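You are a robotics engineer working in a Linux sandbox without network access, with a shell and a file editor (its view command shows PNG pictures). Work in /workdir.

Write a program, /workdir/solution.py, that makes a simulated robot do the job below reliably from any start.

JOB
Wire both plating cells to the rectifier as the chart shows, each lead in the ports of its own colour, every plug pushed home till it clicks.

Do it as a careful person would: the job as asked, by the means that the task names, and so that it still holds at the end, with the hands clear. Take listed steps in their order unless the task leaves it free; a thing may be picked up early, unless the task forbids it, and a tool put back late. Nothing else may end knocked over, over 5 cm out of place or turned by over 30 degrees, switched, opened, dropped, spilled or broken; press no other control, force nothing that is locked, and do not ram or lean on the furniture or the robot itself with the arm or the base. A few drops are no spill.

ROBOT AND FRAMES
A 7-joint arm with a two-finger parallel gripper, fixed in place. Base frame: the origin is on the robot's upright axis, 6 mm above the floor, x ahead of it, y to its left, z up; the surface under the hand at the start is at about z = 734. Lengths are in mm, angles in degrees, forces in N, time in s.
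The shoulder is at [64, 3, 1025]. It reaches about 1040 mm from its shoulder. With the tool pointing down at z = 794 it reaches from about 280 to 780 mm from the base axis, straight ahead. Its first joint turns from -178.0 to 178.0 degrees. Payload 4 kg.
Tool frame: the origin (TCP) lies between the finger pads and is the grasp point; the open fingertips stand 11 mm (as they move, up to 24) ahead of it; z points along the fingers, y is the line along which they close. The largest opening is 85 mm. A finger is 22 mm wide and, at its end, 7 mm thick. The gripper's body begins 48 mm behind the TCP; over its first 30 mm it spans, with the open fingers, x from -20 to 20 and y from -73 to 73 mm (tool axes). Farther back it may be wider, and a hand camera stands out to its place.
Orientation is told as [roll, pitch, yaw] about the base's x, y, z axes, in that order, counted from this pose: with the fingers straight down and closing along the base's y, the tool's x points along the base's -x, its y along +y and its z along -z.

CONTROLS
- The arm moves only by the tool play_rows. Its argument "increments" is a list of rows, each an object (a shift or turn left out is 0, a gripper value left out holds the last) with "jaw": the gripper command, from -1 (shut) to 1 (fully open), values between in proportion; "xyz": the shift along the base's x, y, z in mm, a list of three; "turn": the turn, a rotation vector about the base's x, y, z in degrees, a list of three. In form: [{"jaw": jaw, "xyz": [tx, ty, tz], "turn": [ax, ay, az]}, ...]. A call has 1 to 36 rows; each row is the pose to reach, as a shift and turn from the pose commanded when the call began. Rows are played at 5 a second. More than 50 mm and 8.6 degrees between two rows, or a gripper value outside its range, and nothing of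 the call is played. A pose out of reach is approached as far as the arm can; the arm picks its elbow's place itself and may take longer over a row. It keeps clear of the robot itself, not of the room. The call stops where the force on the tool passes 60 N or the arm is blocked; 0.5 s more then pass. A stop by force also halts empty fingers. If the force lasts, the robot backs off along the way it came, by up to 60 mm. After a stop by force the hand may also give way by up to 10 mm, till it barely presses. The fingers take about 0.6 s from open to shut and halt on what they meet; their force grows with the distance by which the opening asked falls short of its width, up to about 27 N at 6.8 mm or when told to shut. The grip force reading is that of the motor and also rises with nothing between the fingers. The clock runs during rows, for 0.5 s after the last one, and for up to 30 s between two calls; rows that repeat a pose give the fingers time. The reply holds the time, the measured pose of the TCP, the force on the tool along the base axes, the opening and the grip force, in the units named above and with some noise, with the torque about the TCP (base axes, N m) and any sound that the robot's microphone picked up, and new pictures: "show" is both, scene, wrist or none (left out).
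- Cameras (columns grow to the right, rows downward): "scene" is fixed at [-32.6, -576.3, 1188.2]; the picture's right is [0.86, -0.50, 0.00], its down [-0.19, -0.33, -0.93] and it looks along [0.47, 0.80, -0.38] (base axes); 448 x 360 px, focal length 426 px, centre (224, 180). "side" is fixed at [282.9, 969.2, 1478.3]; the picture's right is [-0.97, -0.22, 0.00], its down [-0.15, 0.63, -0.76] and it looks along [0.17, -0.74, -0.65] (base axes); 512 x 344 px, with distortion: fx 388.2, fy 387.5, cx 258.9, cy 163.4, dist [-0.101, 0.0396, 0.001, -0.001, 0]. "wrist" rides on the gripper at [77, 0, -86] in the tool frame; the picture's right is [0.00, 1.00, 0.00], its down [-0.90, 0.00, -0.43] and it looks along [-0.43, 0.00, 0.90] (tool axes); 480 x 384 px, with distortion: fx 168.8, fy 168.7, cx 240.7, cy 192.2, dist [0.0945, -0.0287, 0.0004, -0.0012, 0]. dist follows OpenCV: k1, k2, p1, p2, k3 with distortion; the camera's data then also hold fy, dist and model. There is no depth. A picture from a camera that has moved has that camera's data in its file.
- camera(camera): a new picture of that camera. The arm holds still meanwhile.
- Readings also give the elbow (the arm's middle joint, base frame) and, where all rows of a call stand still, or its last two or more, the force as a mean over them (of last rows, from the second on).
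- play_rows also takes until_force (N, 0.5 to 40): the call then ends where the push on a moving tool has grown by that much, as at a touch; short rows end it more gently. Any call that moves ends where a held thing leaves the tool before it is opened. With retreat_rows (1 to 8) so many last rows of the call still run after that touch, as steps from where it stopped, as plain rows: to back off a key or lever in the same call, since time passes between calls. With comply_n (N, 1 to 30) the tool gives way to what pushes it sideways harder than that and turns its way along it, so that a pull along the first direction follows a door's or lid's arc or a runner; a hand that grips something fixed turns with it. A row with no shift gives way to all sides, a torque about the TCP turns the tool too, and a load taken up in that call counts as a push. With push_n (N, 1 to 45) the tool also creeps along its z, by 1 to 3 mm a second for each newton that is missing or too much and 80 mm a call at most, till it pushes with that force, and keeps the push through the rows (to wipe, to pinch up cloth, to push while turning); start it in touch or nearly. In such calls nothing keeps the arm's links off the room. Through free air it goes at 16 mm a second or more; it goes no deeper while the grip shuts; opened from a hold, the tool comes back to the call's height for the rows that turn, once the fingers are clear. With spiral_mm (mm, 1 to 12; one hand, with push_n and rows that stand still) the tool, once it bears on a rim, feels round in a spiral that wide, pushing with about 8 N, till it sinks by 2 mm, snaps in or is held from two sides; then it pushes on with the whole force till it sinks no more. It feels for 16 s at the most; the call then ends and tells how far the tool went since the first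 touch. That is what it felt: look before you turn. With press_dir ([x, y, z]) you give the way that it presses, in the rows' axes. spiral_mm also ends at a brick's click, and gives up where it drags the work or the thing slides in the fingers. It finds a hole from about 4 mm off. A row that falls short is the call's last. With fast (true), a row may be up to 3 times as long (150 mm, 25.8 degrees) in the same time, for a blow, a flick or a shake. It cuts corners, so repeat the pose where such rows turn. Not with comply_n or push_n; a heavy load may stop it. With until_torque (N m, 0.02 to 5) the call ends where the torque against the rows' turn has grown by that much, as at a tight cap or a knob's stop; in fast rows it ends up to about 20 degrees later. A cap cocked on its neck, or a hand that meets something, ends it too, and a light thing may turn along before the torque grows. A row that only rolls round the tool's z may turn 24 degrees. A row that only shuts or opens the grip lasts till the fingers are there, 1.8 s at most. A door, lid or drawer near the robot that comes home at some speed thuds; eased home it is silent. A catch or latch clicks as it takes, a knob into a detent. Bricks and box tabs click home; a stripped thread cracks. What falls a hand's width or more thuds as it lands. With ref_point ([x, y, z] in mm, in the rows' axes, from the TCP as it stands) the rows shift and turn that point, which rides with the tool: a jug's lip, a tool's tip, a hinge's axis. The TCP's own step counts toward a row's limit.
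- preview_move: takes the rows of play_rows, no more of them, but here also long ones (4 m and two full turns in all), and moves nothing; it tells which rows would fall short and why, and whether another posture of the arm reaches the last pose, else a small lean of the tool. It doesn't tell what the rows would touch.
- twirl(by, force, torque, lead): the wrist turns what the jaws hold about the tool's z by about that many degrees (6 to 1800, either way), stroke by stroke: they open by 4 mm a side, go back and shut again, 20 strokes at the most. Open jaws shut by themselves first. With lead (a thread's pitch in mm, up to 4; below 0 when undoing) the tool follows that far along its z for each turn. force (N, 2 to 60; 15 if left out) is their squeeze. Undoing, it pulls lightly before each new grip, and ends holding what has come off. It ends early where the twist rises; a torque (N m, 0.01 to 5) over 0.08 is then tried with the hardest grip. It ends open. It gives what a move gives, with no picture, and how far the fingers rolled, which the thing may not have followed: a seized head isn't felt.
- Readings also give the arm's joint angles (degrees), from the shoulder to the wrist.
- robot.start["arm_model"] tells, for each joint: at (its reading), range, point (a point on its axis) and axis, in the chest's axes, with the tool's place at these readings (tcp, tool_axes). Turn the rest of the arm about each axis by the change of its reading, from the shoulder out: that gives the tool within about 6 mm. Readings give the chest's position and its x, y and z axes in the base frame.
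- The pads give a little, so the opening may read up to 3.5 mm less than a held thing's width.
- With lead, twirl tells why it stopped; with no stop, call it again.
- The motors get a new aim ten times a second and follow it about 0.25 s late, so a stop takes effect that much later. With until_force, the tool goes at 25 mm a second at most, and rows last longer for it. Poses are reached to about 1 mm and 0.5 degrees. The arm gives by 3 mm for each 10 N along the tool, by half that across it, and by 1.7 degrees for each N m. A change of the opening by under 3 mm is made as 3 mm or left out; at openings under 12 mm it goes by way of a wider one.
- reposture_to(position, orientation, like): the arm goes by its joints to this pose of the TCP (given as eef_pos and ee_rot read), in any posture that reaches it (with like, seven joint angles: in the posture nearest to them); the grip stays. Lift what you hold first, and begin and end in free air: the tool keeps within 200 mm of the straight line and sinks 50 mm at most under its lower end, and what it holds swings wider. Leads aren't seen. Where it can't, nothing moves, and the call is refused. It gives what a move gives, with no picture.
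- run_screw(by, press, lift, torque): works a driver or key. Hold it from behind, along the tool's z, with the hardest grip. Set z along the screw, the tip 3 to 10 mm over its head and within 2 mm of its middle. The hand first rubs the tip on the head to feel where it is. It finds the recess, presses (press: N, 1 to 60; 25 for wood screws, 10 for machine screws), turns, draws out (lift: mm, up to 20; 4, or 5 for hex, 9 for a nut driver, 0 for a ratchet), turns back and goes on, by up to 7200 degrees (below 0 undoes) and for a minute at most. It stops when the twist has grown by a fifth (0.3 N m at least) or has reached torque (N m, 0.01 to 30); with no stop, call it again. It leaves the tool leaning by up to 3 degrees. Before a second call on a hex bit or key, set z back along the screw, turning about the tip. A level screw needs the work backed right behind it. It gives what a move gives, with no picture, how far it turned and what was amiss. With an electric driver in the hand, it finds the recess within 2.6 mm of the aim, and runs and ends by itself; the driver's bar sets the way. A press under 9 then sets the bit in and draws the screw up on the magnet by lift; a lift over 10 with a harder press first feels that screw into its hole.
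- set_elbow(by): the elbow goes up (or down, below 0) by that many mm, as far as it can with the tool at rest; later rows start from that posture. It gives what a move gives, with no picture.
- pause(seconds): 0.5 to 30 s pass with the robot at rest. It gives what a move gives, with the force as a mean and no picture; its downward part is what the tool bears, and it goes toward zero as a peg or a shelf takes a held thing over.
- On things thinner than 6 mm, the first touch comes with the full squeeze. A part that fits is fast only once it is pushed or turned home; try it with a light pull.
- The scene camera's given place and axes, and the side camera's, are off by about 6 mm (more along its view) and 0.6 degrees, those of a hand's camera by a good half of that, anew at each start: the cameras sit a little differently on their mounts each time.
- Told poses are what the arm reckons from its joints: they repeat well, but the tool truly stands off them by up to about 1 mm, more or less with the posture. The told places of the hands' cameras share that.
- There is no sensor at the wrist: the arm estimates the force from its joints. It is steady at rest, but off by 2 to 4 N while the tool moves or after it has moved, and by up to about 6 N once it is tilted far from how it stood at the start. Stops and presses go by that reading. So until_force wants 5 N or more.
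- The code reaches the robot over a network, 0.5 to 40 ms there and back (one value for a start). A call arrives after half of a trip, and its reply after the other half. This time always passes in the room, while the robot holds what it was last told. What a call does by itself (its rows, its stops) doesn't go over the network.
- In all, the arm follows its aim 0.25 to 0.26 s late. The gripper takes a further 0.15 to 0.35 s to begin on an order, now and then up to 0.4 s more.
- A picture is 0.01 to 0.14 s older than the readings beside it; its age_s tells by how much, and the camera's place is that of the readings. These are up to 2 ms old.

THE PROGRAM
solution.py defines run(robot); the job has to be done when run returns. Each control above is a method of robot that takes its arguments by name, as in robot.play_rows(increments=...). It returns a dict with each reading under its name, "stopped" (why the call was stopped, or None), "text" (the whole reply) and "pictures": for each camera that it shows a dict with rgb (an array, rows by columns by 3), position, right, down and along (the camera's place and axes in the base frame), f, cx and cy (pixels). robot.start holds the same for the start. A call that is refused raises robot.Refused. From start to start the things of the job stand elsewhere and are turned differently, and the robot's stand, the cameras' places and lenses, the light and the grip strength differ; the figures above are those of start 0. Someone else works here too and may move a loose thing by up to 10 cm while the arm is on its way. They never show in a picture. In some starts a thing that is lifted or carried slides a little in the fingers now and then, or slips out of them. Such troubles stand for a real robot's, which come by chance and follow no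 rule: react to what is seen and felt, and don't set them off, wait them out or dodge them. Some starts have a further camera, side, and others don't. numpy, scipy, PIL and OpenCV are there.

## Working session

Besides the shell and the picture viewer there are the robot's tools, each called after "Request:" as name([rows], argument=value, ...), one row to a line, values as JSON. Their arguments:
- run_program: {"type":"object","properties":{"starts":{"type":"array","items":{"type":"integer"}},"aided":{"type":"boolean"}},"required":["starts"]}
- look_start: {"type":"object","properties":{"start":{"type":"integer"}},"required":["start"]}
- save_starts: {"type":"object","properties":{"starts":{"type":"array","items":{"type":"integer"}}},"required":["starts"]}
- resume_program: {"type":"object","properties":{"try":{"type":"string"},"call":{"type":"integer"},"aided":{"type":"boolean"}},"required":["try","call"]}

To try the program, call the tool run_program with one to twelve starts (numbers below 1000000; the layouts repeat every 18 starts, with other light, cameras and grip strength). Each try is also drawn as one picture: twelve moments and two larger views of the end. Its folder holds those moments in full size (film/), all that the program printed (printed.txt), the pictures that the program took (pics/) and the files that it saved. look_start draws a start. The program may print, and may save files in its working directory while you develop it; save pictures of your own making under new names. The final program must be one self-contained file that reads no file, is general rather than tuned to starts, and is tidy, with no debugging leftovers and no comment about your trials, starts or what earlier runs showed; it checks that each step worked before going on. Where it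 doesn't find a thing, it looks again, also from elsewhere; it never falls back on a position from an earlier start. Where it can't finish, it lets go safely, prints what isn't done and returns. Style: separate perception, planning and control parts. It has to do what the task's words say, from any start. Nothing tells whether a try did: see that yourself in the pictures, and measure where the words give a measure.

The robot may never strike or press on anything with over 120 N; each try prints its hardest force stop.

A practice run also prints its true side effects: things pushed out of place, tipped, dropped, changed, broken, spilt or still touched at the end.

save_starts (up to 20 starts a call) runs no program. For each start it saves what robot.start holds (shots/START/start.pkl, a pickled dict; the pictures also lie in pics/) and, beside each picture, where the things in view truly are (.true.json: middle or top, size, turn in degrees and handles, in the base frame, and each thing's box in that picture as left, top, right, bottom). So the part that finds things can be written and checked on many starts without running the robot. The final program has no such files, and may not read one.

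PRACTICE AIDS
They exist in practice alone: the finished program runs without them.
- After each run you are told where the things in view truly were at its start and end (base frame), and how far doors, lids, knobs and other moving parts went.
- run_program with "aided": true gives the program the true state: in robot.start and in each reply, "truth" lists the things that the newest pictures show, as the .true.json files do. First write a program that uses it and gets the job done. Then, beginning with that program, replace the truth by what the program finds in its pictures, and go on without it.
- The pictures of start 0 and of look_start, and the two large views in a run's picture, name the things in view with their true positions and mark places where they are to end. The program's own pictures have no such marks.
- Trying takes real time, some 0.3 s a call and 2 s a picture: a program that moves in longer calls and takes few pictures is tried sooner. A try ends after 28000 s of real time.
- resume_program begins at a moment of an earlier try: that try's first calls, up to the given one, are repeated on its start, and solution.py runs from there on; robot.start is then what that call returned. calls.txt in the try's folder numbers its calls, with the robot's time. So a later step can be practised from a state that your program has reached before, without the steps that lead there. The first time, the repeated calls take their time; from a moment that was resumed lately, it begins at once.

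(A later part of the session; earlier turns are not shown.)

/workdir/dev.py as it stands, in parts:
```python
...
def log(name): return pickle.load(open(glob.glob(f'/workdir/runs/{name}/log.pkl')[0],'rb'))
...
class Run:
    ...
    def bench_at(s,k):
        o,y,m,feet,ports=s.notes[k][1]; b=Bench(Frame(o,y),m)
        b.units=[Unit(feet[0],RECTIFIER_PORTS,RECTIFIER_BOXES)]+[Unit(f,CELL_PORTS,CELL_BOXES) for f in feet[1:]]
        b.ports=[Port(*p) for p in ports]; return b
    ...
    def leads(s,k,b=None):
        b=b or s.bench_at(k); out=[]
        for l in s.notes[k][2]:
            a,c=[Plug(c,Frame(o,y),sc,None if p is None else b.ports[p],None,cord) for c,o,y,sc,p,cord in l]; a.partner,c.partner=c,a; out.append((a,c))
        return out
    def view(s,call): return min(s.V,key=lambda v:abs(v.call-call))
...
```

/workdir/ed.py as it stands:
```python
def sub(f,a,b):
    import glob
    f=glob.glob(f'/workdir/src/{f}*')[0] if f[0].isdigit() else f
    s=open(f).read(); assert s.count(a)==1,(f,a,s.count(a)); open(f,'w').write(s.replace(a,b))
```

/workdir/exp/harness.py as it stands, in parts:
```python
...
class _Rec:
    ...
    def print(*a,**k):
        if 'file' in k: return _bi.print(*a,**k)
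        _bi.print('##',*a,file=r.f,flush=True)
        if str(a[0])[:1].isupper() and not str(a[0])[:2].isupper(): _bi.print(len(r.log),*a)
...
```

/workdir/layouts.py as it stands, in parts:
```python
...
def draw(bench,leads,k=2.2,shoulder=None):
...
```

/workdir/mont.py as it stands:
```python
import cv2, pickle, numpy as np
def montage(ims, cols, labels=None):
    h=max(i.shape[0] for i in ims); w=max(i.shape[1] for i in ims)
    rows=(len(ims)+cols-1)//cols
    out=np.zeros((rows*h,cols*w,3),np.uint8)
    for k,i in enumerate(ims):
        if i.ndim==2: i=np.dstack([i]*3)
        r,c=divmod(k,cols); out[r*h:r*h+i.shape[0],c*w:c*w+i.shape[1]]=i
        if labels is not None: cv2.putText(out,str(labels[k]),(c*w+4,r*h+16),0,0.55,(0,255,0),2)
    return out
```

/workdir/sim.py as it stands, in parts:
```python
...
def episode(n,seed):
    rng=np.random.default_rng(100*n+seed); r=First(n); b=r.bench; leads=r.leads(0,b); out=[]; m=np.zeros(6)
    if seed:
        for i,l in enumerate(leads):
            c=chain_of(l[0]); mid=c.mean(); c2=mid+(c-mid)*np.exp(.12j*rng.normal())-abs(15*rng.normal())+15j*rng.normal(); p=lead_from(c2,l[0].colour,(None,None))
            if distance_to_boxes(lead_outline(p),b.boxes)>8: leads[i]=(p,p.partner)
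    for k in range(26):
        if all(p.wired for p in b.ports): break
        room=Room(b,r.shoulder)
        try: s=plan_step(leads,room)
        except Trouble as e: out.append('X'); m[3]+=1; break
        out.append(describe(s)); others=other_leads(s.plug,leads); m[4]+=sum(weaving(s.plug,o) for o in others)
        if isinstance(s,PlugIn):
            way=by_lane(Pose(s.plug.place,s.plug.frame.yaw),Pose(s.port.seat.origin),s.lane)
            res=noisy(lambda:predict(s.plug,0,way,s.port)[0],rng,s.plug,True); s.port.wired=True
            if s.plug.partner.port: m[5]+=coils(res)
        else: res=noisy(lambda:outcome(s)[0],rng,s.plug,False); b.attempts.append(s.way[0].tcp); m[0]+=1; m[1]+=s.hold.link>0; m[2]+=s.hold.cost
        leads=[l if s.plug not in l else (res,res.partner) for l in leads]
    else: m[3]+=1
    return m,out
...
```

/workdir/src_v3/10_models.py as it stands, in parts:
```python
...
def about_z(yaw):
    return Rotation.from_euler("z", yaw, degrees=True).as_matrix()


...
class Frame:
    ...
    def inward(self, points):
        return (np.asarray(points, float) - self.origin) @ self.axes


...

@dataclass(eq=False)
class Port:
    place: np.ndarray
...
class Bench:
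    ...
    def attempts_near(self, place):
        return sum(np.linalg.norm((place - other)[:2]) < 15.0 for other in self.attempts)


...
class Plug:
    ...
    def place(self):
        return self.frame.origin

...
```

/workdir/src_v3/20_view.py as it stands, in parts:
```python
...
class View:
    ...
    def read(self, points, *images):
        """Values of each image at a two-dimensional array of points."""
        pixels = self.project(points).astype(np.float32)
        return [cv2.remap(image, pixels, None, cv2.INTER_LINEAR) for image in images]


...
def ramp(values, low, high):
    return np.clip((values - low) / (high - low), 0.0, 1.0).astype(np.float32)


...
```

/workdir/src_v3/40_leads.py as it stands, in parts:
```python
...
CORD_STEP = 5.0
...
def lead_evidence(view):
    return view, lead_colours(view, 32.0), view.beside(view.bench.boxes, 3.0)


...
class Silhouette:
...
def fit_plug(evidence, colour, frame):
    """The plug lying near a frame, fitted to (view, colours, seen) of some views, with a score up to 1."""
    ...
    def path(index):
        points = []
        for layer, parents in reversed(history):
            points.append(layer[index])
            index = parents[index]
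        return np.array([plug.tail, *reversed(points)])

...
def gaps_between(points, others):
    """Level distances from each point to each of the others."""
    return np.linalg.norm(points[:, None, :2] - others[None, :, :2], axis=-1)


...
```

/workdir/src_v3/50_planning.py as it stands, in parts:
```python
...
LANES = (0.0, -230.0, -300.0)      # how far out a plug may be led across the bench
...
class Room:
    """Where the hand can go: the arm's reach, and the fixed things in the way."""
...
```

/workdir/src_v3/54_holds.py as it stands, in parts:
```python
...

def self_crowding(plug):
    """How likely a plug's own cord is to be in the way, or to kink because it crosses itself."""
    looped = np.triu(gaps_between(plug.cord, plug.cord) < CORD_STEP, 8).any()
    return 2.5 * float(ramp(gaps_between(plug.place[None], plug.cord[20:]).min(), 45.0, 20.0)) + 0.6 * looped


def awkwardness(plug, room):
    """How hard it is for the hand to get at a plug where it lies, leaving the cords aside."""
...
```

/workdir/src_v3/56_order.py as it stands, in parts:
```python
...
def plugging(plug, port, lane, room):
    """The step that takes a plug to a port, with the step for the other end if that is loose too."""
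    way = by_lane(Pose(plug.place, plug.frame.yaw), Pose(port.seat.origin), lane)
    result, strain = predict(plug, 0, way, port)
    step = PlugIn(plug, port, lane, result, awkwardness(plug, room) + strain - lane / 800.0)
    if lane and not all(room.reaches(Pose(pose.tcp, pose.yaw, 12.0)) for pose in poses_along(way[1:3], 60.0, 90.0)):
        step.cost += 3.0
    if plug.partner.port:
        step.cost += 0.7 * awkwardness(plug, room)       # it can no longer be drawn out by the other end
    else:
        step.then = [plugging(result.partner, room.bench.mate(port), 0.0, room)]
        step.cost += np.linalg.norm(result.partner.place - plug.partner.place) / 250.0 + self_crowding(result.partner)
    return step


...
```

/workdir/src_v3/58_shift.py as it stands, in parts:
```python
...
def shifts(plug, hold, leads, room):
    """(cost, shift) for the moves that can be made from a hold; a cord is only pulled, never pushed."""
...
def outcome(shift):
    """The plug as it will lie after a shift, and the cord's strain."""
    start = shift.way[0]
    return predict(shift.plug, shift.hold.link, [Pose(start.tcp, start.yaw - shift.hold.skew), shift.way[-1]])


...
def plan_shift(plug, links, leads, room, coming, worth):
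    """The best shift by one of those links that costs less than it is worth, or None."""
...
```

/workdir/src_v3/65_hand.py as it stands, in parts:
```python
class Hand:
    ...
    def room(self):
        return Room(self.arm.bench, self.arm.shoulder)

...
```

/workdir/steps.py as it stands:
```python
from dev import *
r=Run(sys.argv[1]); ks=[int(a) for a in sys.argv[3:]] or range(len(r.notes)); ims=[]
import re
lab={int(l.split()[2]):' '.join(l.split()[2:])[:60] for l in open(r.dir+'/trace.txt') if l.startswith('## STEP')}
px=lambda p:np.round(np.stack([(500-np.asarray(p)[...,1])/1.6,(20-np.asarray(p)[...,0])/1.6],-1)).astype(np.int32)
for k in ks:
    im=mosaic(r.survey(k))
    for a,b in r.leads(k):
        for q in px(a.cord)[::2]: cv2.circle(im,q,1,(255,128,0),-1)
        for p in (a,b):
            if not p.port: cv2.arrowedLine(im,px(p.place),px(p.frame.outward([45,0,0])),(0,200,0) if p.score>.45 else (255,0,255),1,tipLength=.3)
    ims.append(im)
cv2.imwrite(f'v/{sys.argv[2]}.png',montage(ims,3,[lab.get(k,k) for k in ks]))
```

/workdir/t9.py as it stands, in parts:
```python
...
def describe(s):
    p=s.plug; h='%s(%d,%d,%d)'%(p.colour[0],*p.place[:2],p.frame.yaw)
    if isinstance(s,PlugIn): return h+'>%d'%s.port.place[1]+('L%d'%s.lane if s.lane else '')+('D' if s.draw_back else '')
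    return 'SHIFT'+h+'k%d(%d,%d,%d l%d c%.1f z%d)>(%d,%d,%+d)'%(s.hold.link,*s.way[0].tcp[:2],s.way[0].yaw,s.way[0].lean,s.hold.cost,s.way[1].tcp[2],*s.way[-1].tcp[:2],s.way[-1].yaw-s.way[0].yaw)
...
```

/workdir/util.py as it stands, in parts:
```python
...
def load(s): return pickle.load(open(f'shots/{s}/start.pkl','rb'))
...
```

View /workdir/v/a.png

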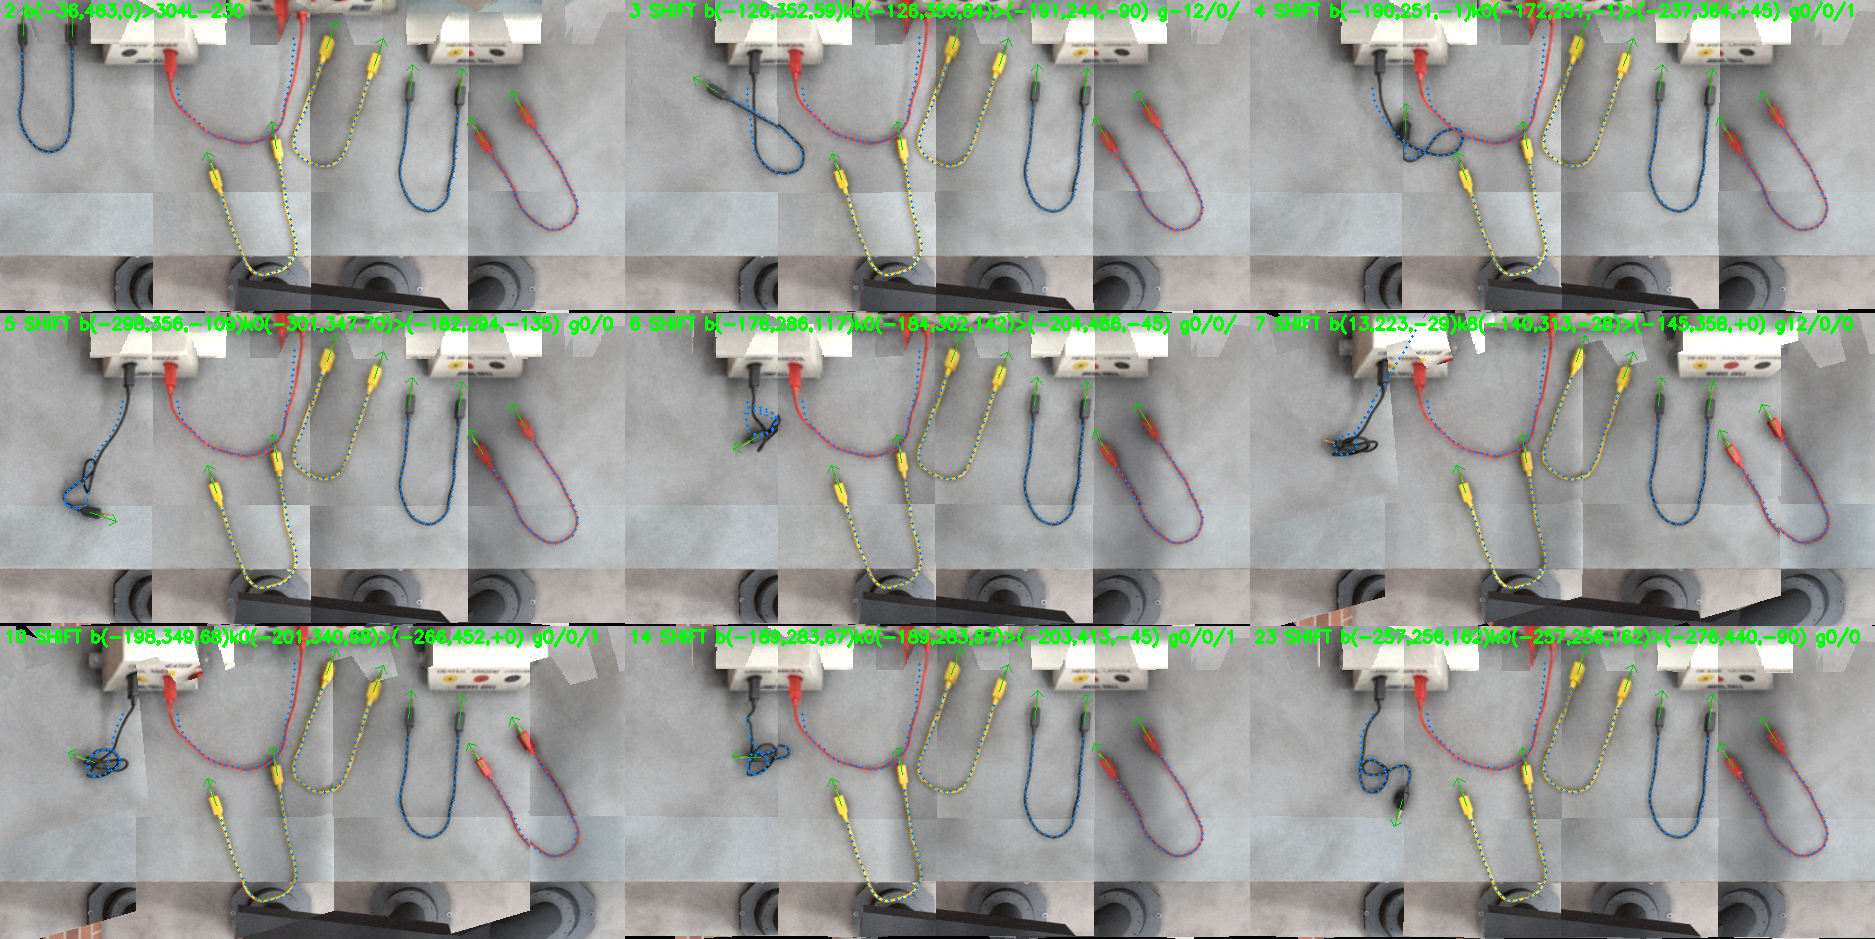

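```bash
cd /workdir && nproc && cat layouts.py | head -40 && cat > t32.py <<'E'
from dev import *
import re,os
for d in sorted(glob.glob('runs/0[12][0-9]_start*')):
    n=os.path.basename(d)
    if n[:3] not in('013','014','016','023') or not os.path.exists(d+'/notes.pkl'): continue
    r=Run.__new__(Run); r.notes=pickle.load(open(d+'/notes.pkl','rb'))
    out=[]
    for k in range(len(r.notes)):
        for l in r.leads(k):
            if not(l[0].port and l[1].port) and np.triu(gaps_between(l[0].cord,l[0].cord)<5,8).any(): out.append('%d%s'%(k,l[0].colour[0]))
    s=int(n.split('start')[1]); print(n,'L%d'%(s%18),len(r.notes),open(d+'/trace.txt').read().count('Trying'),' '.join(out))
E
python t32.py
```

```text
2
from dev import *
import os
def first_leads():
    if os.path.exists('first.pkl'): return pickle.load(open('first.pkl','rb'))
    out={}
    for d in sorted(glob.glob('runs/00[78]_*')+glob.glob('runs/01[2-9]_*')):
        n=int(d.split('start')[1])%18; name=d[5:]
        if os.path.exists(d+'/notes.pkl'):
            r=Run(name)
            if r.notes: out[n]=(r.notes[0],r.shoulder)
    pickle.dump(out,open('first.pkl','wb')); return out
class First(Run):
    def __init__(s,n): note,s.shoulder=first_leads()[n]; s.notes=[note]; s.bench=s.bench_at(0)
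COL={'red':(40,40,220),'black':(0,0,0),'yellow':(0,190,230)}
def draw(bench,leads,k=2.2,shoulder=None):
    im=np.full((int(560/k),int(1200/k),3),235,np.uint8)
    px=lambda p:np.round(np.stack([(600-np.asarray(p)[...,1])/k,(40-np.asarray(p)[...,0])/k],-1)).astype(np.int32)
    for lo,hi in bench.boxes[:2]+bench.boxes[5:6]: cv2.rectangle(im,px(lo),px(hi),(170,170,170),-1)
    cv2.line(im,px([-400,600]),px([-400,-600]),(150,150,150))
    for p in bench.ports: cv2.circle(im,px(p.place),4,COL[p.colour],-1)
    for a,b in leads:
        cv2.polylines(im,[px(a.cord)],False,COL[a.colour],2,cv2.LINE_AA)
        for p in (a,b):
            cv2.fillConvexPoly(im,px(p.frame.outward([[-15,-7,0],[15,-7,0],[15,7,0],[-15,7,0]])),COL[a.colour]); cv2.line(im,px(p.tail),px(p.frame.outward([31,0,0])),COL[a.colour],2)
    if shoulder is not None: cv2.circle(im,px(shoulder),6,(255,0,0),-1)
    draw.px=px
    return im
if __name__=='__main__':
    ims=[];ns=sorted(first_leads())
    for n in ns: r=First(n); ims.append(draw(r.bench,r.leads(0),shoulder=r.shoulder)); print(n,r.shoulder.round(),end='')
    cv2.imwrite('v/a.png',montage(ims,3,ns))
013_start37 L1 2 13 
013_start38 L2 12 0 
013_start39 L3 16 0 
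013_start40 L4 14 0 
013_start41 L5 14 0 
013_start42 L6 16 1 4r 5r 6r 7r 8r 9r 9r 10r 10r 11r 12r 13r
013_start43 L7 17 0 6r
013_start49 L13 24 4 14b 15b 16b
013_start50 L14 12 0 11r
013_start51 L15 17 0 9r
013_start52 L16 18 1 11b 12b 13b 17r
013_start53 L17 17 0 2b 3b 4b 8b 11b 12r 13b
014_start54 L0 18 3 
014_start55 L1 13 0 
014_start56 L2 14 0 1r 2r 3r
014_start58 L4 15 1 
014_start61 L7 17 1 6r
014_start62 L8 15 0 
014_start63 L9 13 0 12r
014_start64 L10 13 0 
014_start65 L11 14 0 
014_start66 L12 17 1 14b 15b 16b
014_start67 L13 23 7 13b 14b 15b 16b 17b 18b 19b 20b 21b 22b
014_start70 L16 14 0 
016_start85 L13 15 0 13b 14b
023_start102 L12 35 13 3b 4b 5b 6b 7b 8b 9b 10b 11b 12b 13b 14b 15b 16b 17b 18b 19b 20b 21b 22b 23b 24b
023_start103 L13 15 0 13b 14b
023_start107 L17 22 4 2b 3b 4b 6b 8b 9b
023_start121 L13 17 2 15b 16b
023_start80 L8 15 0 
023_start81 L9 13 0 
023_start82 L10 13 0 
023_start83 L11 14 0 
023_start84 L12 19 3 14b 15b 16b 17b 18b
023_start88 L16 34 21 
023_start94 L4 16 1 
023_start97 L7 17 0 
```

```bash
cd /workdir && python - <<'E'
from ed import sub
sub('58','''    options = [option for hold in found[:5] for option in shifts(plug, hold, leads, room)]
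    best = None
    for cost, shift in sorted(options, key=lambda option: option[0]):''','''    usable = filter(None, (list(shifts(plug, hold, leads, room)) for hold in found))
    best = None
    for cost, shift in sorted(itertools.chain(*itertools.islice(usable, 5)), key=lambda option: option[0]):''')
E
cat > t33.py <<'E'
from t9 import *
ims=[];labs=[]
for name,k in (('023_start102',2),('023_start84',13),('023_start121',14),('023_start107',1)):
    r=Run(name); b=r.bench_at(k); leads=r.leads(k,b); room=Room(b,r.shoulder)
    lead=max((l for l in leads if l[0].colour=='black'),key=lambda l:l[0].place[1]+l[1].place[1])
    ports=[p for p in b.ports if p.colour=='black' and p.place[1]>0]
    st=[plugging(p,port,lane,room) for p,port,lane in itertools.product(lead,ports,LANES)]; st.sort(key=lambda s:s.cost+s.then[0].cost)
    print(name,[(describe(s),round(s.cost,1),round(s.then[0].cost,1)) for s in st[:7]],[round(awkwardness(p,room),1) for p in lead])
    ims.append(draw(b,leads)); labs.append(name)
    p=max(lead,key=lambda p:awkwardness(p,room)); s=plan_shift(p,[0,2,3,4,6,8,10,12],leads,room,[],np.inf); print('   ',describe(s)); res=outcome(s)[0]
    ims.append(draw(b,[l if p not in l else (res,res.partner) for l in leads])); labs.append(describe(s))
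    res=st[0].result; ims.append(draw(b,[l if p not in l else (res,res.partner) for l in leads])); labs.append(describe(st[0]))
cv2.imwrite('v/a.png',montage(ims,3,labs))
E
python t33.py
```

```text
023_start102 [('b(-36,463,0)>304L-230', np.float64(2.0), 1.5), ('b(-36,463,0)>304L-300', np.float64(2.1), 2.4), ('b(-37,384,0)>70L-230', np.float64(3.9), 1.3), ('b(-37,384,0)>304', np.float64(2.7), np.float64(3.0)), ('b(-37,384,0)>70L-300', np.float64(4.3), 1.8), ('b(-37,384,0)>304L-230', np.float64(3.1), np.float64(4.1)), ('b(-36,463,0)>304', np.float64(1.3), 5.9)] [2.5, 0.0]
    SHIFTb(-37,384,0)k0(-51,391,-25 l38 c1.0 z82)>(-95,381,+0)
023_start84 [('b(-35,464,0)>303L-230', np.float64(2.1), 1.5), ('b(-35,464,0)>303L-300', np.float64(2.1), 2.3), ('b(-38,384,-1)>70L-230', np.float64(3.9), 1.3), ('b(-38,384,-1)>303', np.float64(2.7), np.float64(2.9)), ('b(-38,384,-1)>303L-230', np.float64(3.1), np.float64(4.1)), ('b(-35,464,0)>303', np.float64(1.4), 5.9), ('b(-38,384,-1)>303L-300', np.float64(3.4), np.float64(4.2))] [2.5, 0.0]
    SHIFTb(-38,384,-1)k0(-52,391,-26 l38 c1.0 z82)>(-96,382,+0)
023_start121 [('b(-51,445,14)>304L-300', np.float64(3.0), 1.9), ('b(-32,367,21)>70L-230', np.float64(3.8), 1.3), ('b(-32,367,21)>304', np.float64(2.6), np.float64(2.9)), ('b(-32,367,21)>70L-300', np.float64(4.2), 1.8), ('b(-51,445,14)>304', np.float64(1.2), 5.3), ('b(-32,367,21)>304L-230', np.float64(3.0), np.float64(4.2)), ('b(-32,367,21)>304L-300', np.float64(3.4), np.float64(4.3))] [2.5, 0.0]
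    SHIFTb(-32,367,21)k3(-113,346,17 l25 c2.0 z32)>(-182,396,-45)
023_start107 [('b(-211,281,-21)>304', np.float64(0.2), 0.9), ('b(-237,205,-20)>70', np.float64(0.3), 1.1), ('b(-211,281,-21)>304L-230', np.float64(0.5), 0.9), ('b(-237,205,-20)>70L-230', np.float64(0.5), 1.1), ('b(-211,281,-21)>304L-300', np.float64(0.6), 1.0), ('b(-237,205,-20)>70L-300', np.float64(0.6), 1.2), ('b(-237,205,-20)>304', np.float64(3.1), np.float64(4.0))] [0.0, 0.0]
    SHIFTb(-237,205,-20)k0(-237,205,-20 l0 c0.1 z80)>(-159,171,+0)
```

View /workdir/v/a.png

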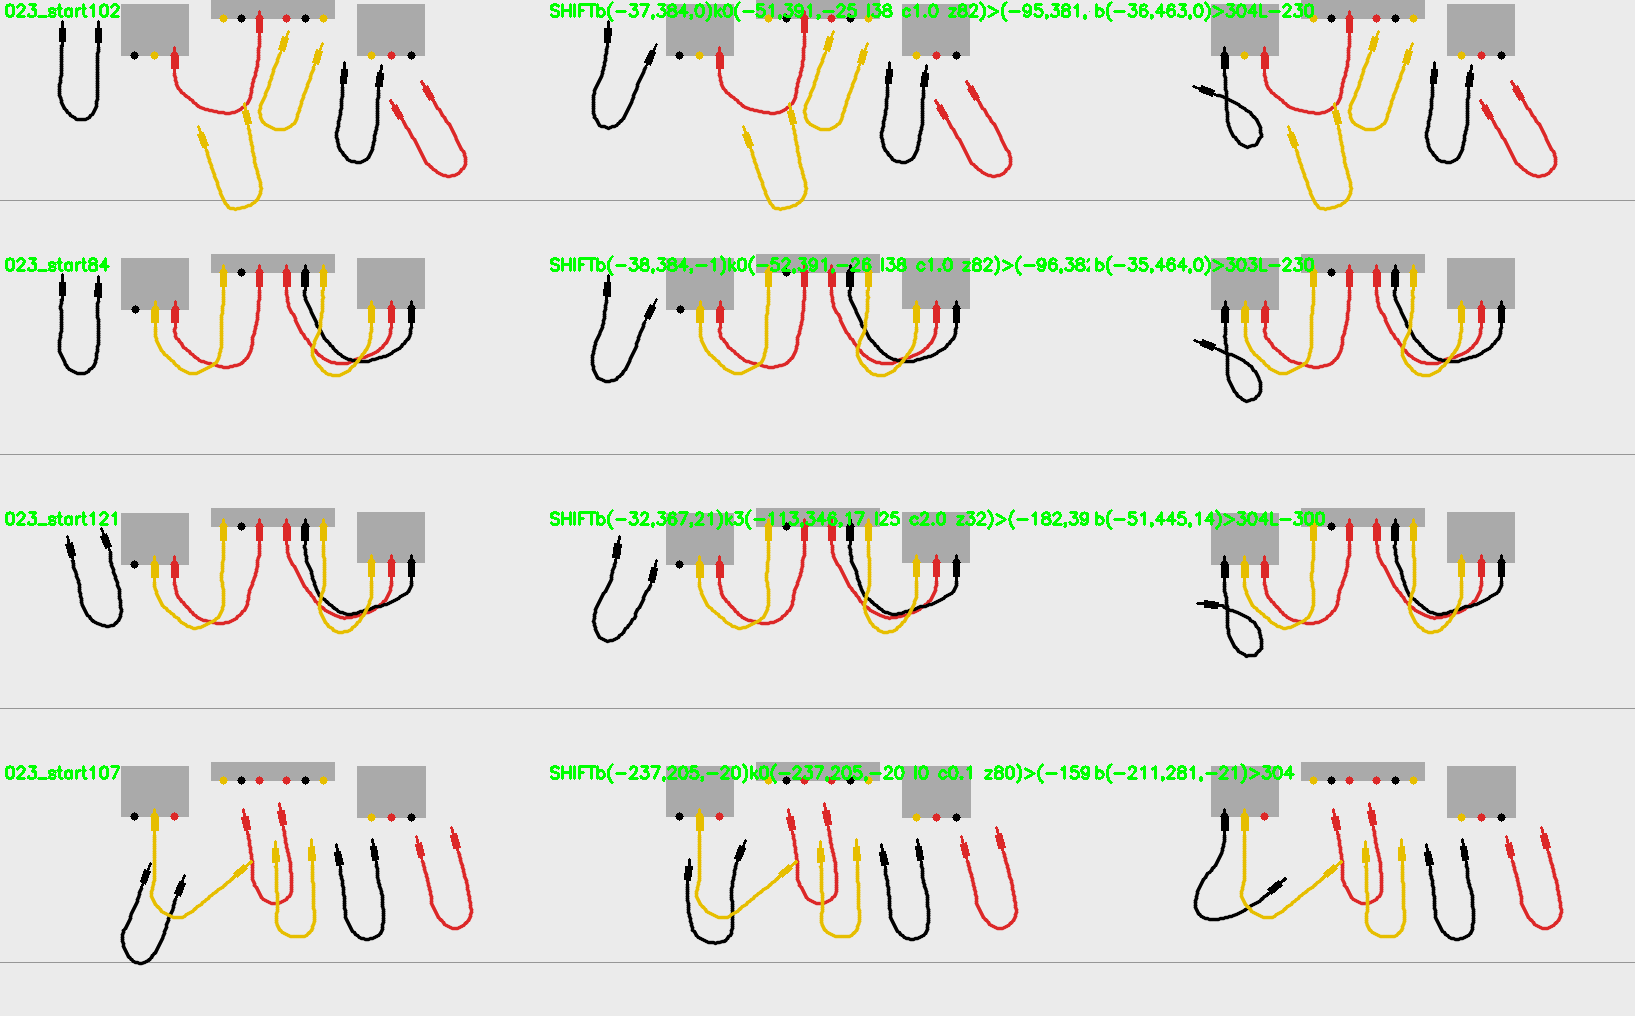

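```bash
cd /workdir && python - <<'E'
from ed import sub
sub('54','''def self_crowding(plug):
    """How likely a plug's own cord is to be in the way, or to kink because it crosses itself."""
    looped = np.triu(gaps_between(plug.cord, plug.cord) < CORD_STEP, 8).any()
    return 2.5 * float(ramp(gaps_between(plug.place[None], plug.cord[20:]).min(), 45.0, 20.0)) + 0.6 * looped
''','''def looped(plug):
    return bool(np.triu(gaps_between(plug.cord, plug.cord) < CORD_STEP, 8).any())


def self_crowding(plug):
    """How likely a plug's own cord is to be in the way, or to kink because it crosses itself."""
    return 2.5 * float(ramp(gaps_between(plug.place[None], plug.cord[20:]).min(), 45.0, 20.0)) + 0.6 * looped(plug)
''')
sub('56','''self_crowding(result.partner)
    return step''','''self_crowding(result.partner)
        step.cost += LOOP_COST * looped(result)                # a loop behind a fixed plug tends to draw into a kink
    return step''')
sub('56','''@dataclass(eq=False)
class PlugIn:''','''LOOP_COST = 2.5

@dataclass(eq=False)
class PlugIn:''')
sub('sim.py','m=np.zeros(6)','m=np.zeros(7)')
sub('sim.py','''        leads=[l if s.plug not in l else (res,res.partner) for l in leads]
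''','''        leads=[l if s.plug not in l else (res,res.partner) for l in leads]; m[6]+=looped(res)
''')
E
(OMP_NUM_THREADS=1 python sim.py LOOP_COST=0 > /tmp/s0.txt 2>&1 & OMP_NUM_THREADS=1 python sim.py LOOP_COST=2.5 > /tmp/s1.txt 2>&1 ; wait); cat /tmp/s0.txt /tmp/s1.txt
```

```text
['LOOP_COST=0'] shifts,cord,holdcost,dead,weave,coils [1.11 0.06 0.4  0.   1.69 0.06 0.5 ] [] 247
['LOOP_COST=2.5'] shifts,cord,holdcost,dead,weave,coils [1.06 0.08 0.46 0.   1.78 0.06 0.19] [] 242
```

```bash
cd /workdir && awk '/STEP 7 /,/Trying again/' runs/023_start107/trace.txt | sed -E "s/ q \[[^]]*\]//; s/\{'stops so far': [0-9]+\}//" | cut -c1-150 | tail -n +8
```

```text
294 599.3  [564.7, -122.3, 790.8] [0.1, -19.9, 7.8] F [-0.9, -1.9, -1.3] w 14.0 32.3  
295 600.0  [564.5, -122.5, 791.0] [0.0, -19.9, 7.8] F [-0.9, -2.1, -1.3] w 14.0 32.6  
296 603.3 {'until_force': 17.0} [578.8, -120.0, 791.4] [0.0, -19.5, 7.7] F [-11.8, -4.4, 4.5] w 14.0 32.7  
297 604.4  [578.8, -120.2, 791.2] [0.1, -19.8, 7.9] F [-1.9, -1.3, -1.3] w 14.0 33.0  
## probe (0, 0) [ 8.8 -0.3  0.1] [-2.1 -1.  -1.3]
298 605.1  [578.7, -119.8, 791.2] [-0.1, -19.8, 7.6] F [0.2, -5.1, -2.2] w 14.0 32.2  
299 606.2  [578.8, -120.5, 791.2] [0.3, -19.8, 8.1] F [-1.2, 0.9, -1.1] w 14.0 32.9  
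300 606.9  [578.7, -120.1, 791.2] [0.1, -19.8, 7.9] F [0.7, -2.1, -1.7] w 14.0 33.1  
## swing 0.7 True
301 608.0  [578.8, -120.2, 791.3] [0.1, -19.7, 7.9] F [-6.1, -1.5, 2.3] w 14.0 32.8  
302 609.1  [578.9, -120.2, 791.6] [0.2, -19.3, 7.8] F [-10.6, -2.3, 3.1] w 14.0 33.3  
303 610.2  [579.7, -120.1, 792.1] [0.2, -18.9, 7.8] F [-15.1, -2.9, 3.1] w 14.0 33.1  
304 611.3  [580.1, -119.9, 792.3] [0.2, -18.6, 7.7] F [-18.4, -3.8, 2.5] w 14.0 33.0  
305 612.4  [580.6, -119.8, 792.1] [0.2, -18.3, 7.6] F [-20.9, -4.5, 2.0] w 14.0 32.9  
306 613.6  [581.2, -119.9, 792.2] [0.3, -18.1, 7.6] F [-26.0, -3.9, 3.2] w 14.0 32.8  
307 614.7  [581.4, -119.8, 792.4] [0.3, -17.8, 7.6] F [-28.9, -4.4, 3.2] w 14.0 32.7  
308 615.8  [581.6, -119.8, 792.6] [0.2, -17.4, 7.6] F [-29.4, -4.6, 2.8] w 14.0 32.6  
309 616.9  [581.5, -119.8, 792.7] [0.1, -16.9, 7.5] F [-29.3, -5.9, 3.3] w 14.0 32.8  
310 618.0  [581.7, -119.7, 792.8] [0.1, -16.5, 7.6] F [-29.5, -4.9, 2.6] w 14.0 32.8  
311 619.1  [582.2, -119.5, 792.9] [0.1, -15.9, 7.6] F [-29.8, -4.6, 2.6] w 14.0 33.1  
312 620.2  [582.5, -119.5, 792.9] [0.1, -15.3, 7.5] F [-29.6, -5.3, 2.5] w 14.0 33.0  
313 621.8  [582.7, -119.4, 792.8] [0.0, -15.0, 7.5] F [-4.3, -2.2, -0.2] w 14.0 32.4 stopped in row 3: the arm was blocked; the commanded pose is now 
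314 622.9  [582.7, -119.4, 792.9] [0.1, -15.0, 7.5] F [-10.0, -2.8, 2.4] w 14.0 32.5  
315 624.0  [582.8, -119.5, 792.6] [0.1, -14.7, 7.5] F [-14.8, -3.4, 2.6] w 14.0 32.5  
316 625.1  [583.0, -119.5, 792.6] [0.2, -14.3, 7.4] F [-19.2, -3.9, 2.9] w 14.0 33.1  
317 626.4  [582.8, -119.8, 792.2] [0.0, -15.0, 7.9] F [-3.7, -3.1, 0.2] w 14.0 32.8  
## push [ 4.1 -0.3  1. ] 29.0 False
318 627.1  [582.7, -119.5, 792.2] [-0.2, -15.1, 7.7] F [-2.3, -6.7, -0.6] w 14.0 32.9  
319 628.2  [582.6, -120.1, 792.3] [0.2, -15.1, 8.2] F [-4.1, 0.3, 0.4] w 14.0 32.9  
320 629.0  [582.6, -119.9, 792.3] [0.1, -15.1, 8.1] F [-3.9, -2.2, 0.7] w 14.0 32.8  
## swing 0.6 True
321 630.6  [582.7, -119.9, 792.2] [0.2, -14.6, 8.1] F [-3.8, -2.4, 0.7] w 19.9 0.0  
322 632.6 {'until_force': 12.0} [554.4, -123.5, 790.3] [0.3, -19.8, 7.6] F [-1.3, -2.3, 0.8] w 19.9 0.1  
323 634.7  [554.5, -123.3, 790.0] [0.3, -19.8, 7.6] F [-1.0, -1.6, 0.7] w 8.2 0.0  
324 635.6  [556.9, -122.7, 789.2] [0.3, -19.8, 7.6] F [-1.2, -1.9, 0.2] w 8.2 0.1  
325 637.4  [559.3, -123.0, 789.5] [0.2, -19.6, 7.9] F [-5.4, -1.8, 0.4] w 8.6 16.4  
326 639.8  [559.8, -122.7, 788.3] [0.0, -19.3, 7.7] F [-3.1, -2.4, 0.3] w 8.6 23.5 stopped in row 3: the held thing left the tool; the commanded pose 
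327 640.9  [559.9, -122.7, 788.2] [0.0, -19.1, 7.7] F [-8.0, -3.1, 1.7] w 8.6 23.0  
328 642.0  [560.0, -122.7, 788.2] [0.1, -18.8, 7.7] F [-12.7, -2.4, 4.0] w 8.6 23.1  
329 643.1  [560.1, -122.8, 788.2] [0.2, -18.4, 7.6] F [-17.0, -3.1, 4.6] w 8.6 23.5  
330 644.2  [560.2, -122.8, 788.2] [0.2, -18.1, 7.5] F [-19.6, -4.0, 4.3] w 8.6 23.7  
331 645.3  [560.4, -122.9, 788.4] [0.2, -17.7, 7.4] F [-23.8, -4.5, 4.5] w 8.6 23.7  
332 646.4  [560.6, -122.9, 788.4] [0.2, -17.3, 7.3] F [-28.9, -5.2, 6.4] w 8.6 23.4  
333 647.5  [560.9, -123.0, 788.7] [0.3, -16.7, 7.4] F [-28.3, -4.8, 5.0] w 8.2 24.1  
334 648.6  [561.1, -123.0, 788.9] [0.2, -16.2, 7.4] F [-28.1, -5.0, 4.1] w 8.2 23.1  
335 649.7  [561.3, -123.0, 789.1] [0.1, -15.7, 7.4] F [-28.7, -4.5, 5.9] w 8.2 23.6  
336 650.8  [562.0, -122.7, 789.2] [0.1, -15.1, 7.5] F [-28.4, -4.5, 5.9] w 8.2 23.5  
337 652.0  [562.3, -122.7, 789.6] [0.1, -14.4, 7.5] F [-27.9, -4.1, 3.5] w 8.2 23.1  
338 653.5  [561.4, -123.0, 792.6] [-0.1, -13.8, 7.5] F [-6.2, -2.4, 5.2] w 2.7 15.5 stopped in row 3: the arm was blocked; the commanded pose is now t
339 654.7  [561.6, -123.1, 792.3] [0.0, -13.6, 7.5] F [-10.8, -2.5, 5.5] w 2.7 15.4  
340 655.6  [561.5, -123.2, 792.2] [0.0, -13.9, 8.0] F [-5.5, -2.3, 4.7] w 2.7 15.1  
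## push [ 6.9 -0.9  2.2] 28.1 False
341 658.1  [561.6, -122.8, 793.6] [0.0, -13.8, 8.0] F [-2.3, -2.3, -0.5] w 24.2 0.0  
342 659.6 {'until_force': 8.0} [584.2, -119.0, 787.7] [-0.1, -20.1, 8.0] F [-2.7, -2.6, -0.7] w 24.2 0.0  
343 661.3  [584.2, -119.2, 787.9] [-0.2, -20.1, 8.0] F [-2.5, -3.9, -0.7] w 14.0 32.5  
344 665.6 {'until_force': 40.0} [556.9, -122.5, 788.3] [-0.2, -20.2, 8.0] F [-2.5, -1.9, -0.1] w 14.0 32.3  
## Trying again: the plug did not click in the black port of the nickel cell.
```

```bash
cd /workdir && cat > t34.py <<'E'
from dev import *
import os
for d in sorted(glob.glob('runs/0[12][0-9]_start*')):
    n=os.path.basename(d)
    if n[:3] not in('012','013','014','016','023') or not os.path.exists(d+'/notes.pkl'): continue
    notes=pickle.load(open(d+'/notes.pkl','rb'))
    if not notes: continue
    L=[e[2] for e in log(n) if not isinstance(e[2],tuple) and 'contact_force' in e[2]]; y=notes[0][1][1]
    fx=[-(np.array(e['contact_force'])@about_z(y))[0] for e in L]
    print(n[:3],n[9:],[int(fx[i-1]) for i,e in enumerate(L) if 'snap' in str(e.get('heard')) or 'click' in str(e.get('heard'))])
E
python t34.py; grep -E "^(307|312|333) " runs/023_start107/trace.txt | grep -oE "q \[[^]]*\]"; awk '/STEP 8 /,/STEP 9/' runs/023_start107/trace.txt | sed -E "s/\{'stops so far': [0-9]+\}//" | cut -c1-170 | awk '/swing/,/push/'
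```

```text
012 18 [12, 17, 22, 16, 10, 11, 12, 10, 10, 10, 12, 15]
012 20 [18, 14, 16, 18, 25, 16, 18, 23, 15, 13, 17]
012 22 [16, 17, 19, 19, 14, 18, 9, 11, 17, 18, 33]
012 23 [16, 20, 15, 9, 15, 11, 8, 16, 15, 7, 16, 10]
012 24 [17, 19, 9, 17, 13, 23, 26, 15, 16, 18, 23, 11]
012 25 [12, 10, 8, 14, 16, 21, 19, 10, 23, 13, 20, 18]
012 26 [18, 22, 11, 14, 14, 7, 12, 10, 11, 17, 14, 11]
012 27 [10, 18, 11, 9, 10, 16, 9, 7, 18, 29, 15, 10]
012 28 [12, 13, 16, 16, 14, 11, 13, 20, 20, 17, 12, 11]
012 29 [11, 14, 20, 10, 9, 8, 14, 10, 14, 18, 9, 13]
012 30 [12, 21, 12, 24, 19, 18, 21, 24, 26, 16, 11, 20]
012 32 [11, 18, 23, 20, 11, 16, 11, 17, 28, 22, 12, 22]
013 37 [12]
013 38 [10, 9, 14, 26, 16, 18, 9, 9, 15, 13, 9, 9]
013 39 [23, 23, 20, 12, 20, 33, 20, 20, 23, 13, 11, 16]
013 40 [22, 21, 12, 19, 13, 14, 15, 19, 12, 23, 9, 18]
013 41 [8, 18, 16, 10, 9, 19, 6, 18, 20, 12, 18, 14]
013 42 [15, 8, 12, 13, 13, 13, 10, 16, 12, 12, 13, 13]
013 43 [10, 20, 11, 17, 13, 15, 17, 12, 18, 20, 9, 9]
013 49 [22, 13, 29, 12, 17, 18, 18, 20, 11, 10, 16, 23, 20]
013 50 [27, 15, 20, 19, 18, 10, 11, 19, 19, 18, 11, 22]
013 51 [12, 20, 16, 20, 12, 11, 8, 9, 14, 16, 26, 15]
013 52 [14, 9, 17, 17, 12, 13, 28, 14, 20, 12, 16, 22]
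013 53 [14, 17, 11, 17, 8, 12, 17, 18, 11, 13, 15, 29]
014 54 [8, 14, 15, 21, 16, 12, 20, 17, 12, 22, 8, 15]
014 55 [14, 17, 16, 19, 13, 10, 12, 9, 18, 11, 16, 13]
014 56 [19, 18, 13, 15, 12, 22, 15, 19, 11, 13, 8, 11]
014 58 [14, 16, 14, 17, 17, 18, 10, 19, 20, 14, 16, 16]
014 61 [17, 11, 18, 16, 11, 16, 12, 10, 10, 19, 27, 11]
014 62 [15, 12, 18, 12, 12, 17, 23, 21, 12, 20, 26, 20]
014 63 [16, 16, 10, 17, 20, 20, 8, 7, 24, 8, 11, 17]
014 64 [13, 23, 13, 14, 8, 10, 10, 13, 15, 8, 24, 22]
014 65 [12, 20, 14, 14, 10, 18, 15, 9, 9, 19, 17, 10]
014 66 [22, 14, 12, 18, 8, 17, 21, 16, 17, 11, 22, 10]
014 67 [24, 14, 19, 8, 16, 14, 16, 8, 19, 7, 17, 10]
014 70 [20, 17, 27, 12, 8, 19, 15, 11, 17, 17, 10, 17]
016 85 [15, 14, 13, 13, 20, 10, 12, 17, 9, 16, 22, 25]
023 102 [12, 17, 23, 18, 21, 12, 16, 16, 15, 10, 13, 17]
023 103 [17, 19, 9, 16, 9, 20, 9, 14, 11, 10, 19, 21]
023 107 [17, 13, 25, 10, 22, 20, 20, 16, 13, 19, 35, 13]
023 121 [25, 14, 26, 12, 12, 21, 17, 15, 16, 16, 17, 21]
023 80 [16, 18, 17, 15, 16, 13, 13, 8, 13, 11, 8, 16]
023 81 [10, 11, 9, 10, 9, 17, 19, 20, 18, 21, 7, 11]
023 82 [8, 14, 20, 13, 27, 17, 19, 13, 19, 10, 20, 20]
023 83 [10, 10, 13, 13, 20, 16, 11, 19, 22, 18, 23, 18]
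023 84 [18, 9, 16, 11, 12, 11, 19, 13, 11, 17, 9, 14]
023 88 [10, 18, 9, 18, 13, 8, 14, 16, 9, 19]
023 94 [19, 10, 19, 15, 15, 23, 12, 15, 13, 14, 19, 21]
023 97 [11, 16, 24, 11, 11, 21, 15, 16, 22, 12, 10, 8]
q [-36, 44, -28, 105, -146, -21, -5]
q [-35, 45, -28, 102, -148, -26, -3]
q [-37, 43, -28, 108, -146, -21, -5]
## swing 0.7 True
378 742.0  [583.9, -119.7, 789.6] [0.1, -12.1, 7.9] F [-9.2, -2.8, 3.9] w 14.0 32.9 q [-36, 47, -33, 99, -143, -33, -8]  
379 743.1  [584.0, -119.5, 789.7] [0.1, -11.7, 7.9] F [-14.1, -3.5, 4.1] w 14.0 32.6 q [-36, 48, -33, 98, -143, -34, -8]  
380 744.2  [584.6, -119.3, 790.0] [0.2, -11.3, 7.9] F [-17.1, -3.1, 3.7] w 14.0 33.0 q [-36, 48, -34, 98, -143, -34, -7]  
381 745.3  [585.3, -119.2, 790.3] [0.2, -11.0, 7.8] F [-20.0, -3.8, 3.1] w 14.0 32.6 q [-36, 48, -34, 97, -144, -35, -7]  
382 746.4  [589.7, -118.7, 789.9] [0.2, -11.0, 7.8] F [-18.7, -4.9, 2.7] w 14.0 32.6 q [-36, 48, -34, 96, -144, -35, -7]  {'heard': 'snap', 'stops so far': 2}
383 747.7  [589.1, -118.6, 789.2] [0.0, -12.5, 7.9] F [-5.6, -2.7, 4.6] w 14.0 33.0 q [-36, 48, -33, 98, -143, -33, -8]  
## push [ 5.5  0.4 -0.1] 19.4 True
```

```bash
cd /workdir && cat > t35.py <<'E'
from dev import *
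import os,re
rows=[]
for d in sorted(glob.glob('runs/0[12][0-9]_start*')):
    n=os.path.basename(d)
    if n[:3] not in('013','014','016','023') or not os.path.exists(d+'/notes.pkl'): continue
    r=Run(n); T=open(d+'/trace.txt').read().split('## STEP ')[1:]
    for t in T:
        m=re.match(r'(\d+) ([rby])\((-?\d+),(-?\d+)',t)
        if not m: continue
        k=int(m[1]); c=[int(l.split()[0]) for l in t.split('\n')[1:5] if l.endswith('camera')]
        if not c: continue
        plug=min((p for l in r.leads(k) for p in l if p.colour[0]==m[2]),key=lambda p:np.hypot(p.place[0]-int(m[3]),p.place[1]-int(m[4])))
        seen=fit_plug([lead_evidence(r.view(c[0]))],plug.colour,plug.frame); o=plug.frame.inward(seen.place)
        rows.append((seen.score,*o[:2]))
        if seen.score<.35 or abs(o[0])>6 or abs(o[1])>3: print(n,k,m[2],round(seen.score,2),o[:2].round(1),'no longer' in t)
print(len(rows))
E
python t35.py
```

```text
013_start52 6 b 0.37 [-15.3   0.6] True
014_start54 1 b 0.35 [-8.4  2.2] False
014_start66 13 b 0.74 [-2.4  3.6] False
014_start66 16 b 0.37 [-9.3  1.2] False
014_start67 5 b 0.3 [-7.  -0.3] False
016_start85 5 b 0.29 [-5.5  0.8] False
023_start103 5 b 0.26 [-8.  -0.3] False
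023_start121 6 b 0.33 [-6.   2.6] False
023_start121 14 b 0.79 [-1.8  4.7] False
023_start88 2 b 0.26 [-13.2   1.6] True
438
```

```bash
cd /workdir && python - <<'E'
from ed import sub
sub('70','''seen.score < 0.25 or (np.abs(plug.frame.inward(seen.place)[:2]) > [10.0, 5.0]).any()''','''seen.score < 0.2 or (np.abs(plug.frame.inward(seen.place)[:2]) > [18.0, 6.0]).any()''')
sub('56','''    plug = step.plug
    cost = 0.5 * room.bench.attempts_near(plug.place) - 0.1 * bool(plug.partner.port)
''','''    plug, failures = step.plug, room.bench.attempts_near(step.plug.place)
    cost = 0.25 * failures * (failures + 1) - 0.1 * bool(plug.partner.port)
''')
sub('56','''LOOP_COST = 2.5

@dataclass''','''@dataclass''')
sub('56','''LOOP_COST * looped(result)                # a''','''2.5 * looped(result)                # a''')
E
awk '/STEP 5 /,/Trying again/' runs/023_start94/trace.txt | grep -E "^##" | cut -c1-120;  awk '/STEP 5 /,/probe/' runs/023_start94/trace.txt | sed -E "s/ q \[[^]]*\]//; s/\{'stops so far': [0-9]+\}//" | cut -c1-150; awk '/STEP 9 /,/STEP 10/' runs/023_start81/trace.txt | grep -E "^## [^l]" | cut -c1-120; python steps.py 023_start94 a 5 6 9; cp v/a.png v/b.png;  python steps.py 023_start107 a 0 1 2 3 13 14 18 19 21; python -c "
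import cv2,numpy as np
cv2.imwrite('v/a.png',np.vstack([cv2.imread('v/b.png'),cv2.imread('v/a.png')]))"
```

```text
## STEP 5 y(-137,-64,3)>-216L-230
## probe (0, 0) [-1.7  0.6  0.1] [-0.2  0.1  0.7]
## swing 5.7 False
## probe (0, 2) [-1.2 -1.2  2. ] [-0.1 -0.7  0.1]
## swing 6.5 False
## probe (0, -2) [-1.4 -0.1 -1.6] [-0.6 -0.2  0. ]
## swing 5.9 False
## probe (0, 4) [-1.3  0.1  3.6] [-1.8  0.5  0. ]
## swing 6.2 False
## probe (0, -4) [-1.3 -0.5 -4.6] [-0.   0.4  0.5]
## swing 6.3 False
## probe (0, 6) [-0.8  0.1  6.6] [-0.2  0.3 -0.2]
## swing 5.9 False
## probe (0, -6) [-1.4 -0.3 -6.4] [-0.4  0.7  0. ]
## swing 5.4 False
## probe (2, 0) [-1.3  2.1 -0.5] [-0.5 -0.6  0.6]
## swing 6.1 False
## probe (-2, 0) [-1.2 -2.9 -0.2] [-1.1 -0.6 -0.4]
## swing 5.9 False
## Trying again: the pin did not find the yellow port of the nickel cell.
## STEP 5 y(-137,-64,3)>-216L-230
231 473.7  [515.4, 201.7, 820.5] [0.2, -20.0, 16.6] F [-0.8, 1.1, 1.2] w 23.9 0.1  
232 camera
233 475.3  [515.6, 202.9, 805.9] [0.1, -20.0, 16.6] F [-0.7, 0.1, 1.2] w 23.9 0.0  
234 477.6 {'until_force': 8.0} [515.9, 202.8, 760.8] [0.1, -20.0, 16.6] F [-0.7, -0.1, 0.4] w 23.9 0.1  
235 479.4  [515.8, 202.8, 760.9] [0.1, -20.0, 16.6] F [-1.1, 0.0, 0.6] w 14.1 30.9  
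236 487.2 {'until_force': 12.0} [444.4, 151.1, 817.1] [0.1, -20.0, 16.1] F [-0.7, 0.7, 1.1] w 14.1 30.8  
237 494.9 {'until_force': 12.0} [527.1, 50.5, 817.1] [0.3, -19.9, 13.1] F [-1.2, 0.2, -0.1] w 14.1 31.2  
238 498.1 {'until_force': 12.0} [564.0, 59.1, 795.0] [0.2, -19.9, 13.1] F [0.2, -0.3, 1.0] w 14.1 31.0  
239 499.0  [570.6, 60.6, 795.2] [0.2, -19.9, 13.1] F [-0.7, 0.0, -0.8] w 14.1 30.9  
240 499.8  [571.0, 59.3, 794.3] [0.2, -20.0, 13.1] F [-0.4, 0.1, -0.7] w 14.1 30.7  
241 502.4 {'until_force': 17.0} [575.2, 60.7, 793.3] [0.4, -19.8, 13.1] F [-1.2, -0.8, 0.0] w 14.1 30.6 stopped in row 10: the force on the tool chang
242 503.1  [574.5, 60.8, 793.8] [-0.5, -20.2, 13.4] F [-0.2, 0.1, 0.7] w 14.1 30.5  
## probe (0, 0) [-1.7  0.6  0.1] [-0.2  0.1  0.7]
## STEP 9 b(-143,-106,51)>-70
## probe (0, 0) [-0.8  0.4  0.2] [ 1.1 -0.7  1.9]
## swing 5.3 False
## probe (0, 2) [-1.9 -0.1  1.5] [3.8 0.5 2.7]
## swing 5.5 False
## probe (0, -2) [-1.  -0.3 -1.5] [2.  1.2 3.3]
## swing 5.1 False
## probe (0, 4) [-1.8  0.2  4.6] [ 0.5 -0.5  2.4]
## swing 5.1 False
## probe (0, -4) [-1.9 -1.4 -4.1] [2.  0.2 2.5]
## swing 6.7 False
## probe (0, 6) [-1.2 -0.8  5.5] [1.5 1.2 3.5]
## swing 6.0 False
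## probe (0, -6) [-2.  -0.6 -6.2] [ 1.8 -0.1  2.9]
## swing 6.2 False
## probe (2, 0) [-1.1  2.7 -0.6] [ 1.  -0.7  2.4]
## swing 5.6 False
## probe (-2, 0) [ 9.2 -1.2 -0.2] [1.9 0.5 1.6]
## swing 0.7 True
## push [ 4.6  0.3 -0.6] 23.4 True
## STEP 10 SHIFT y(-178,69,39)k2(-215,29,62)>(-284,-20,+0) g0/0/0
```

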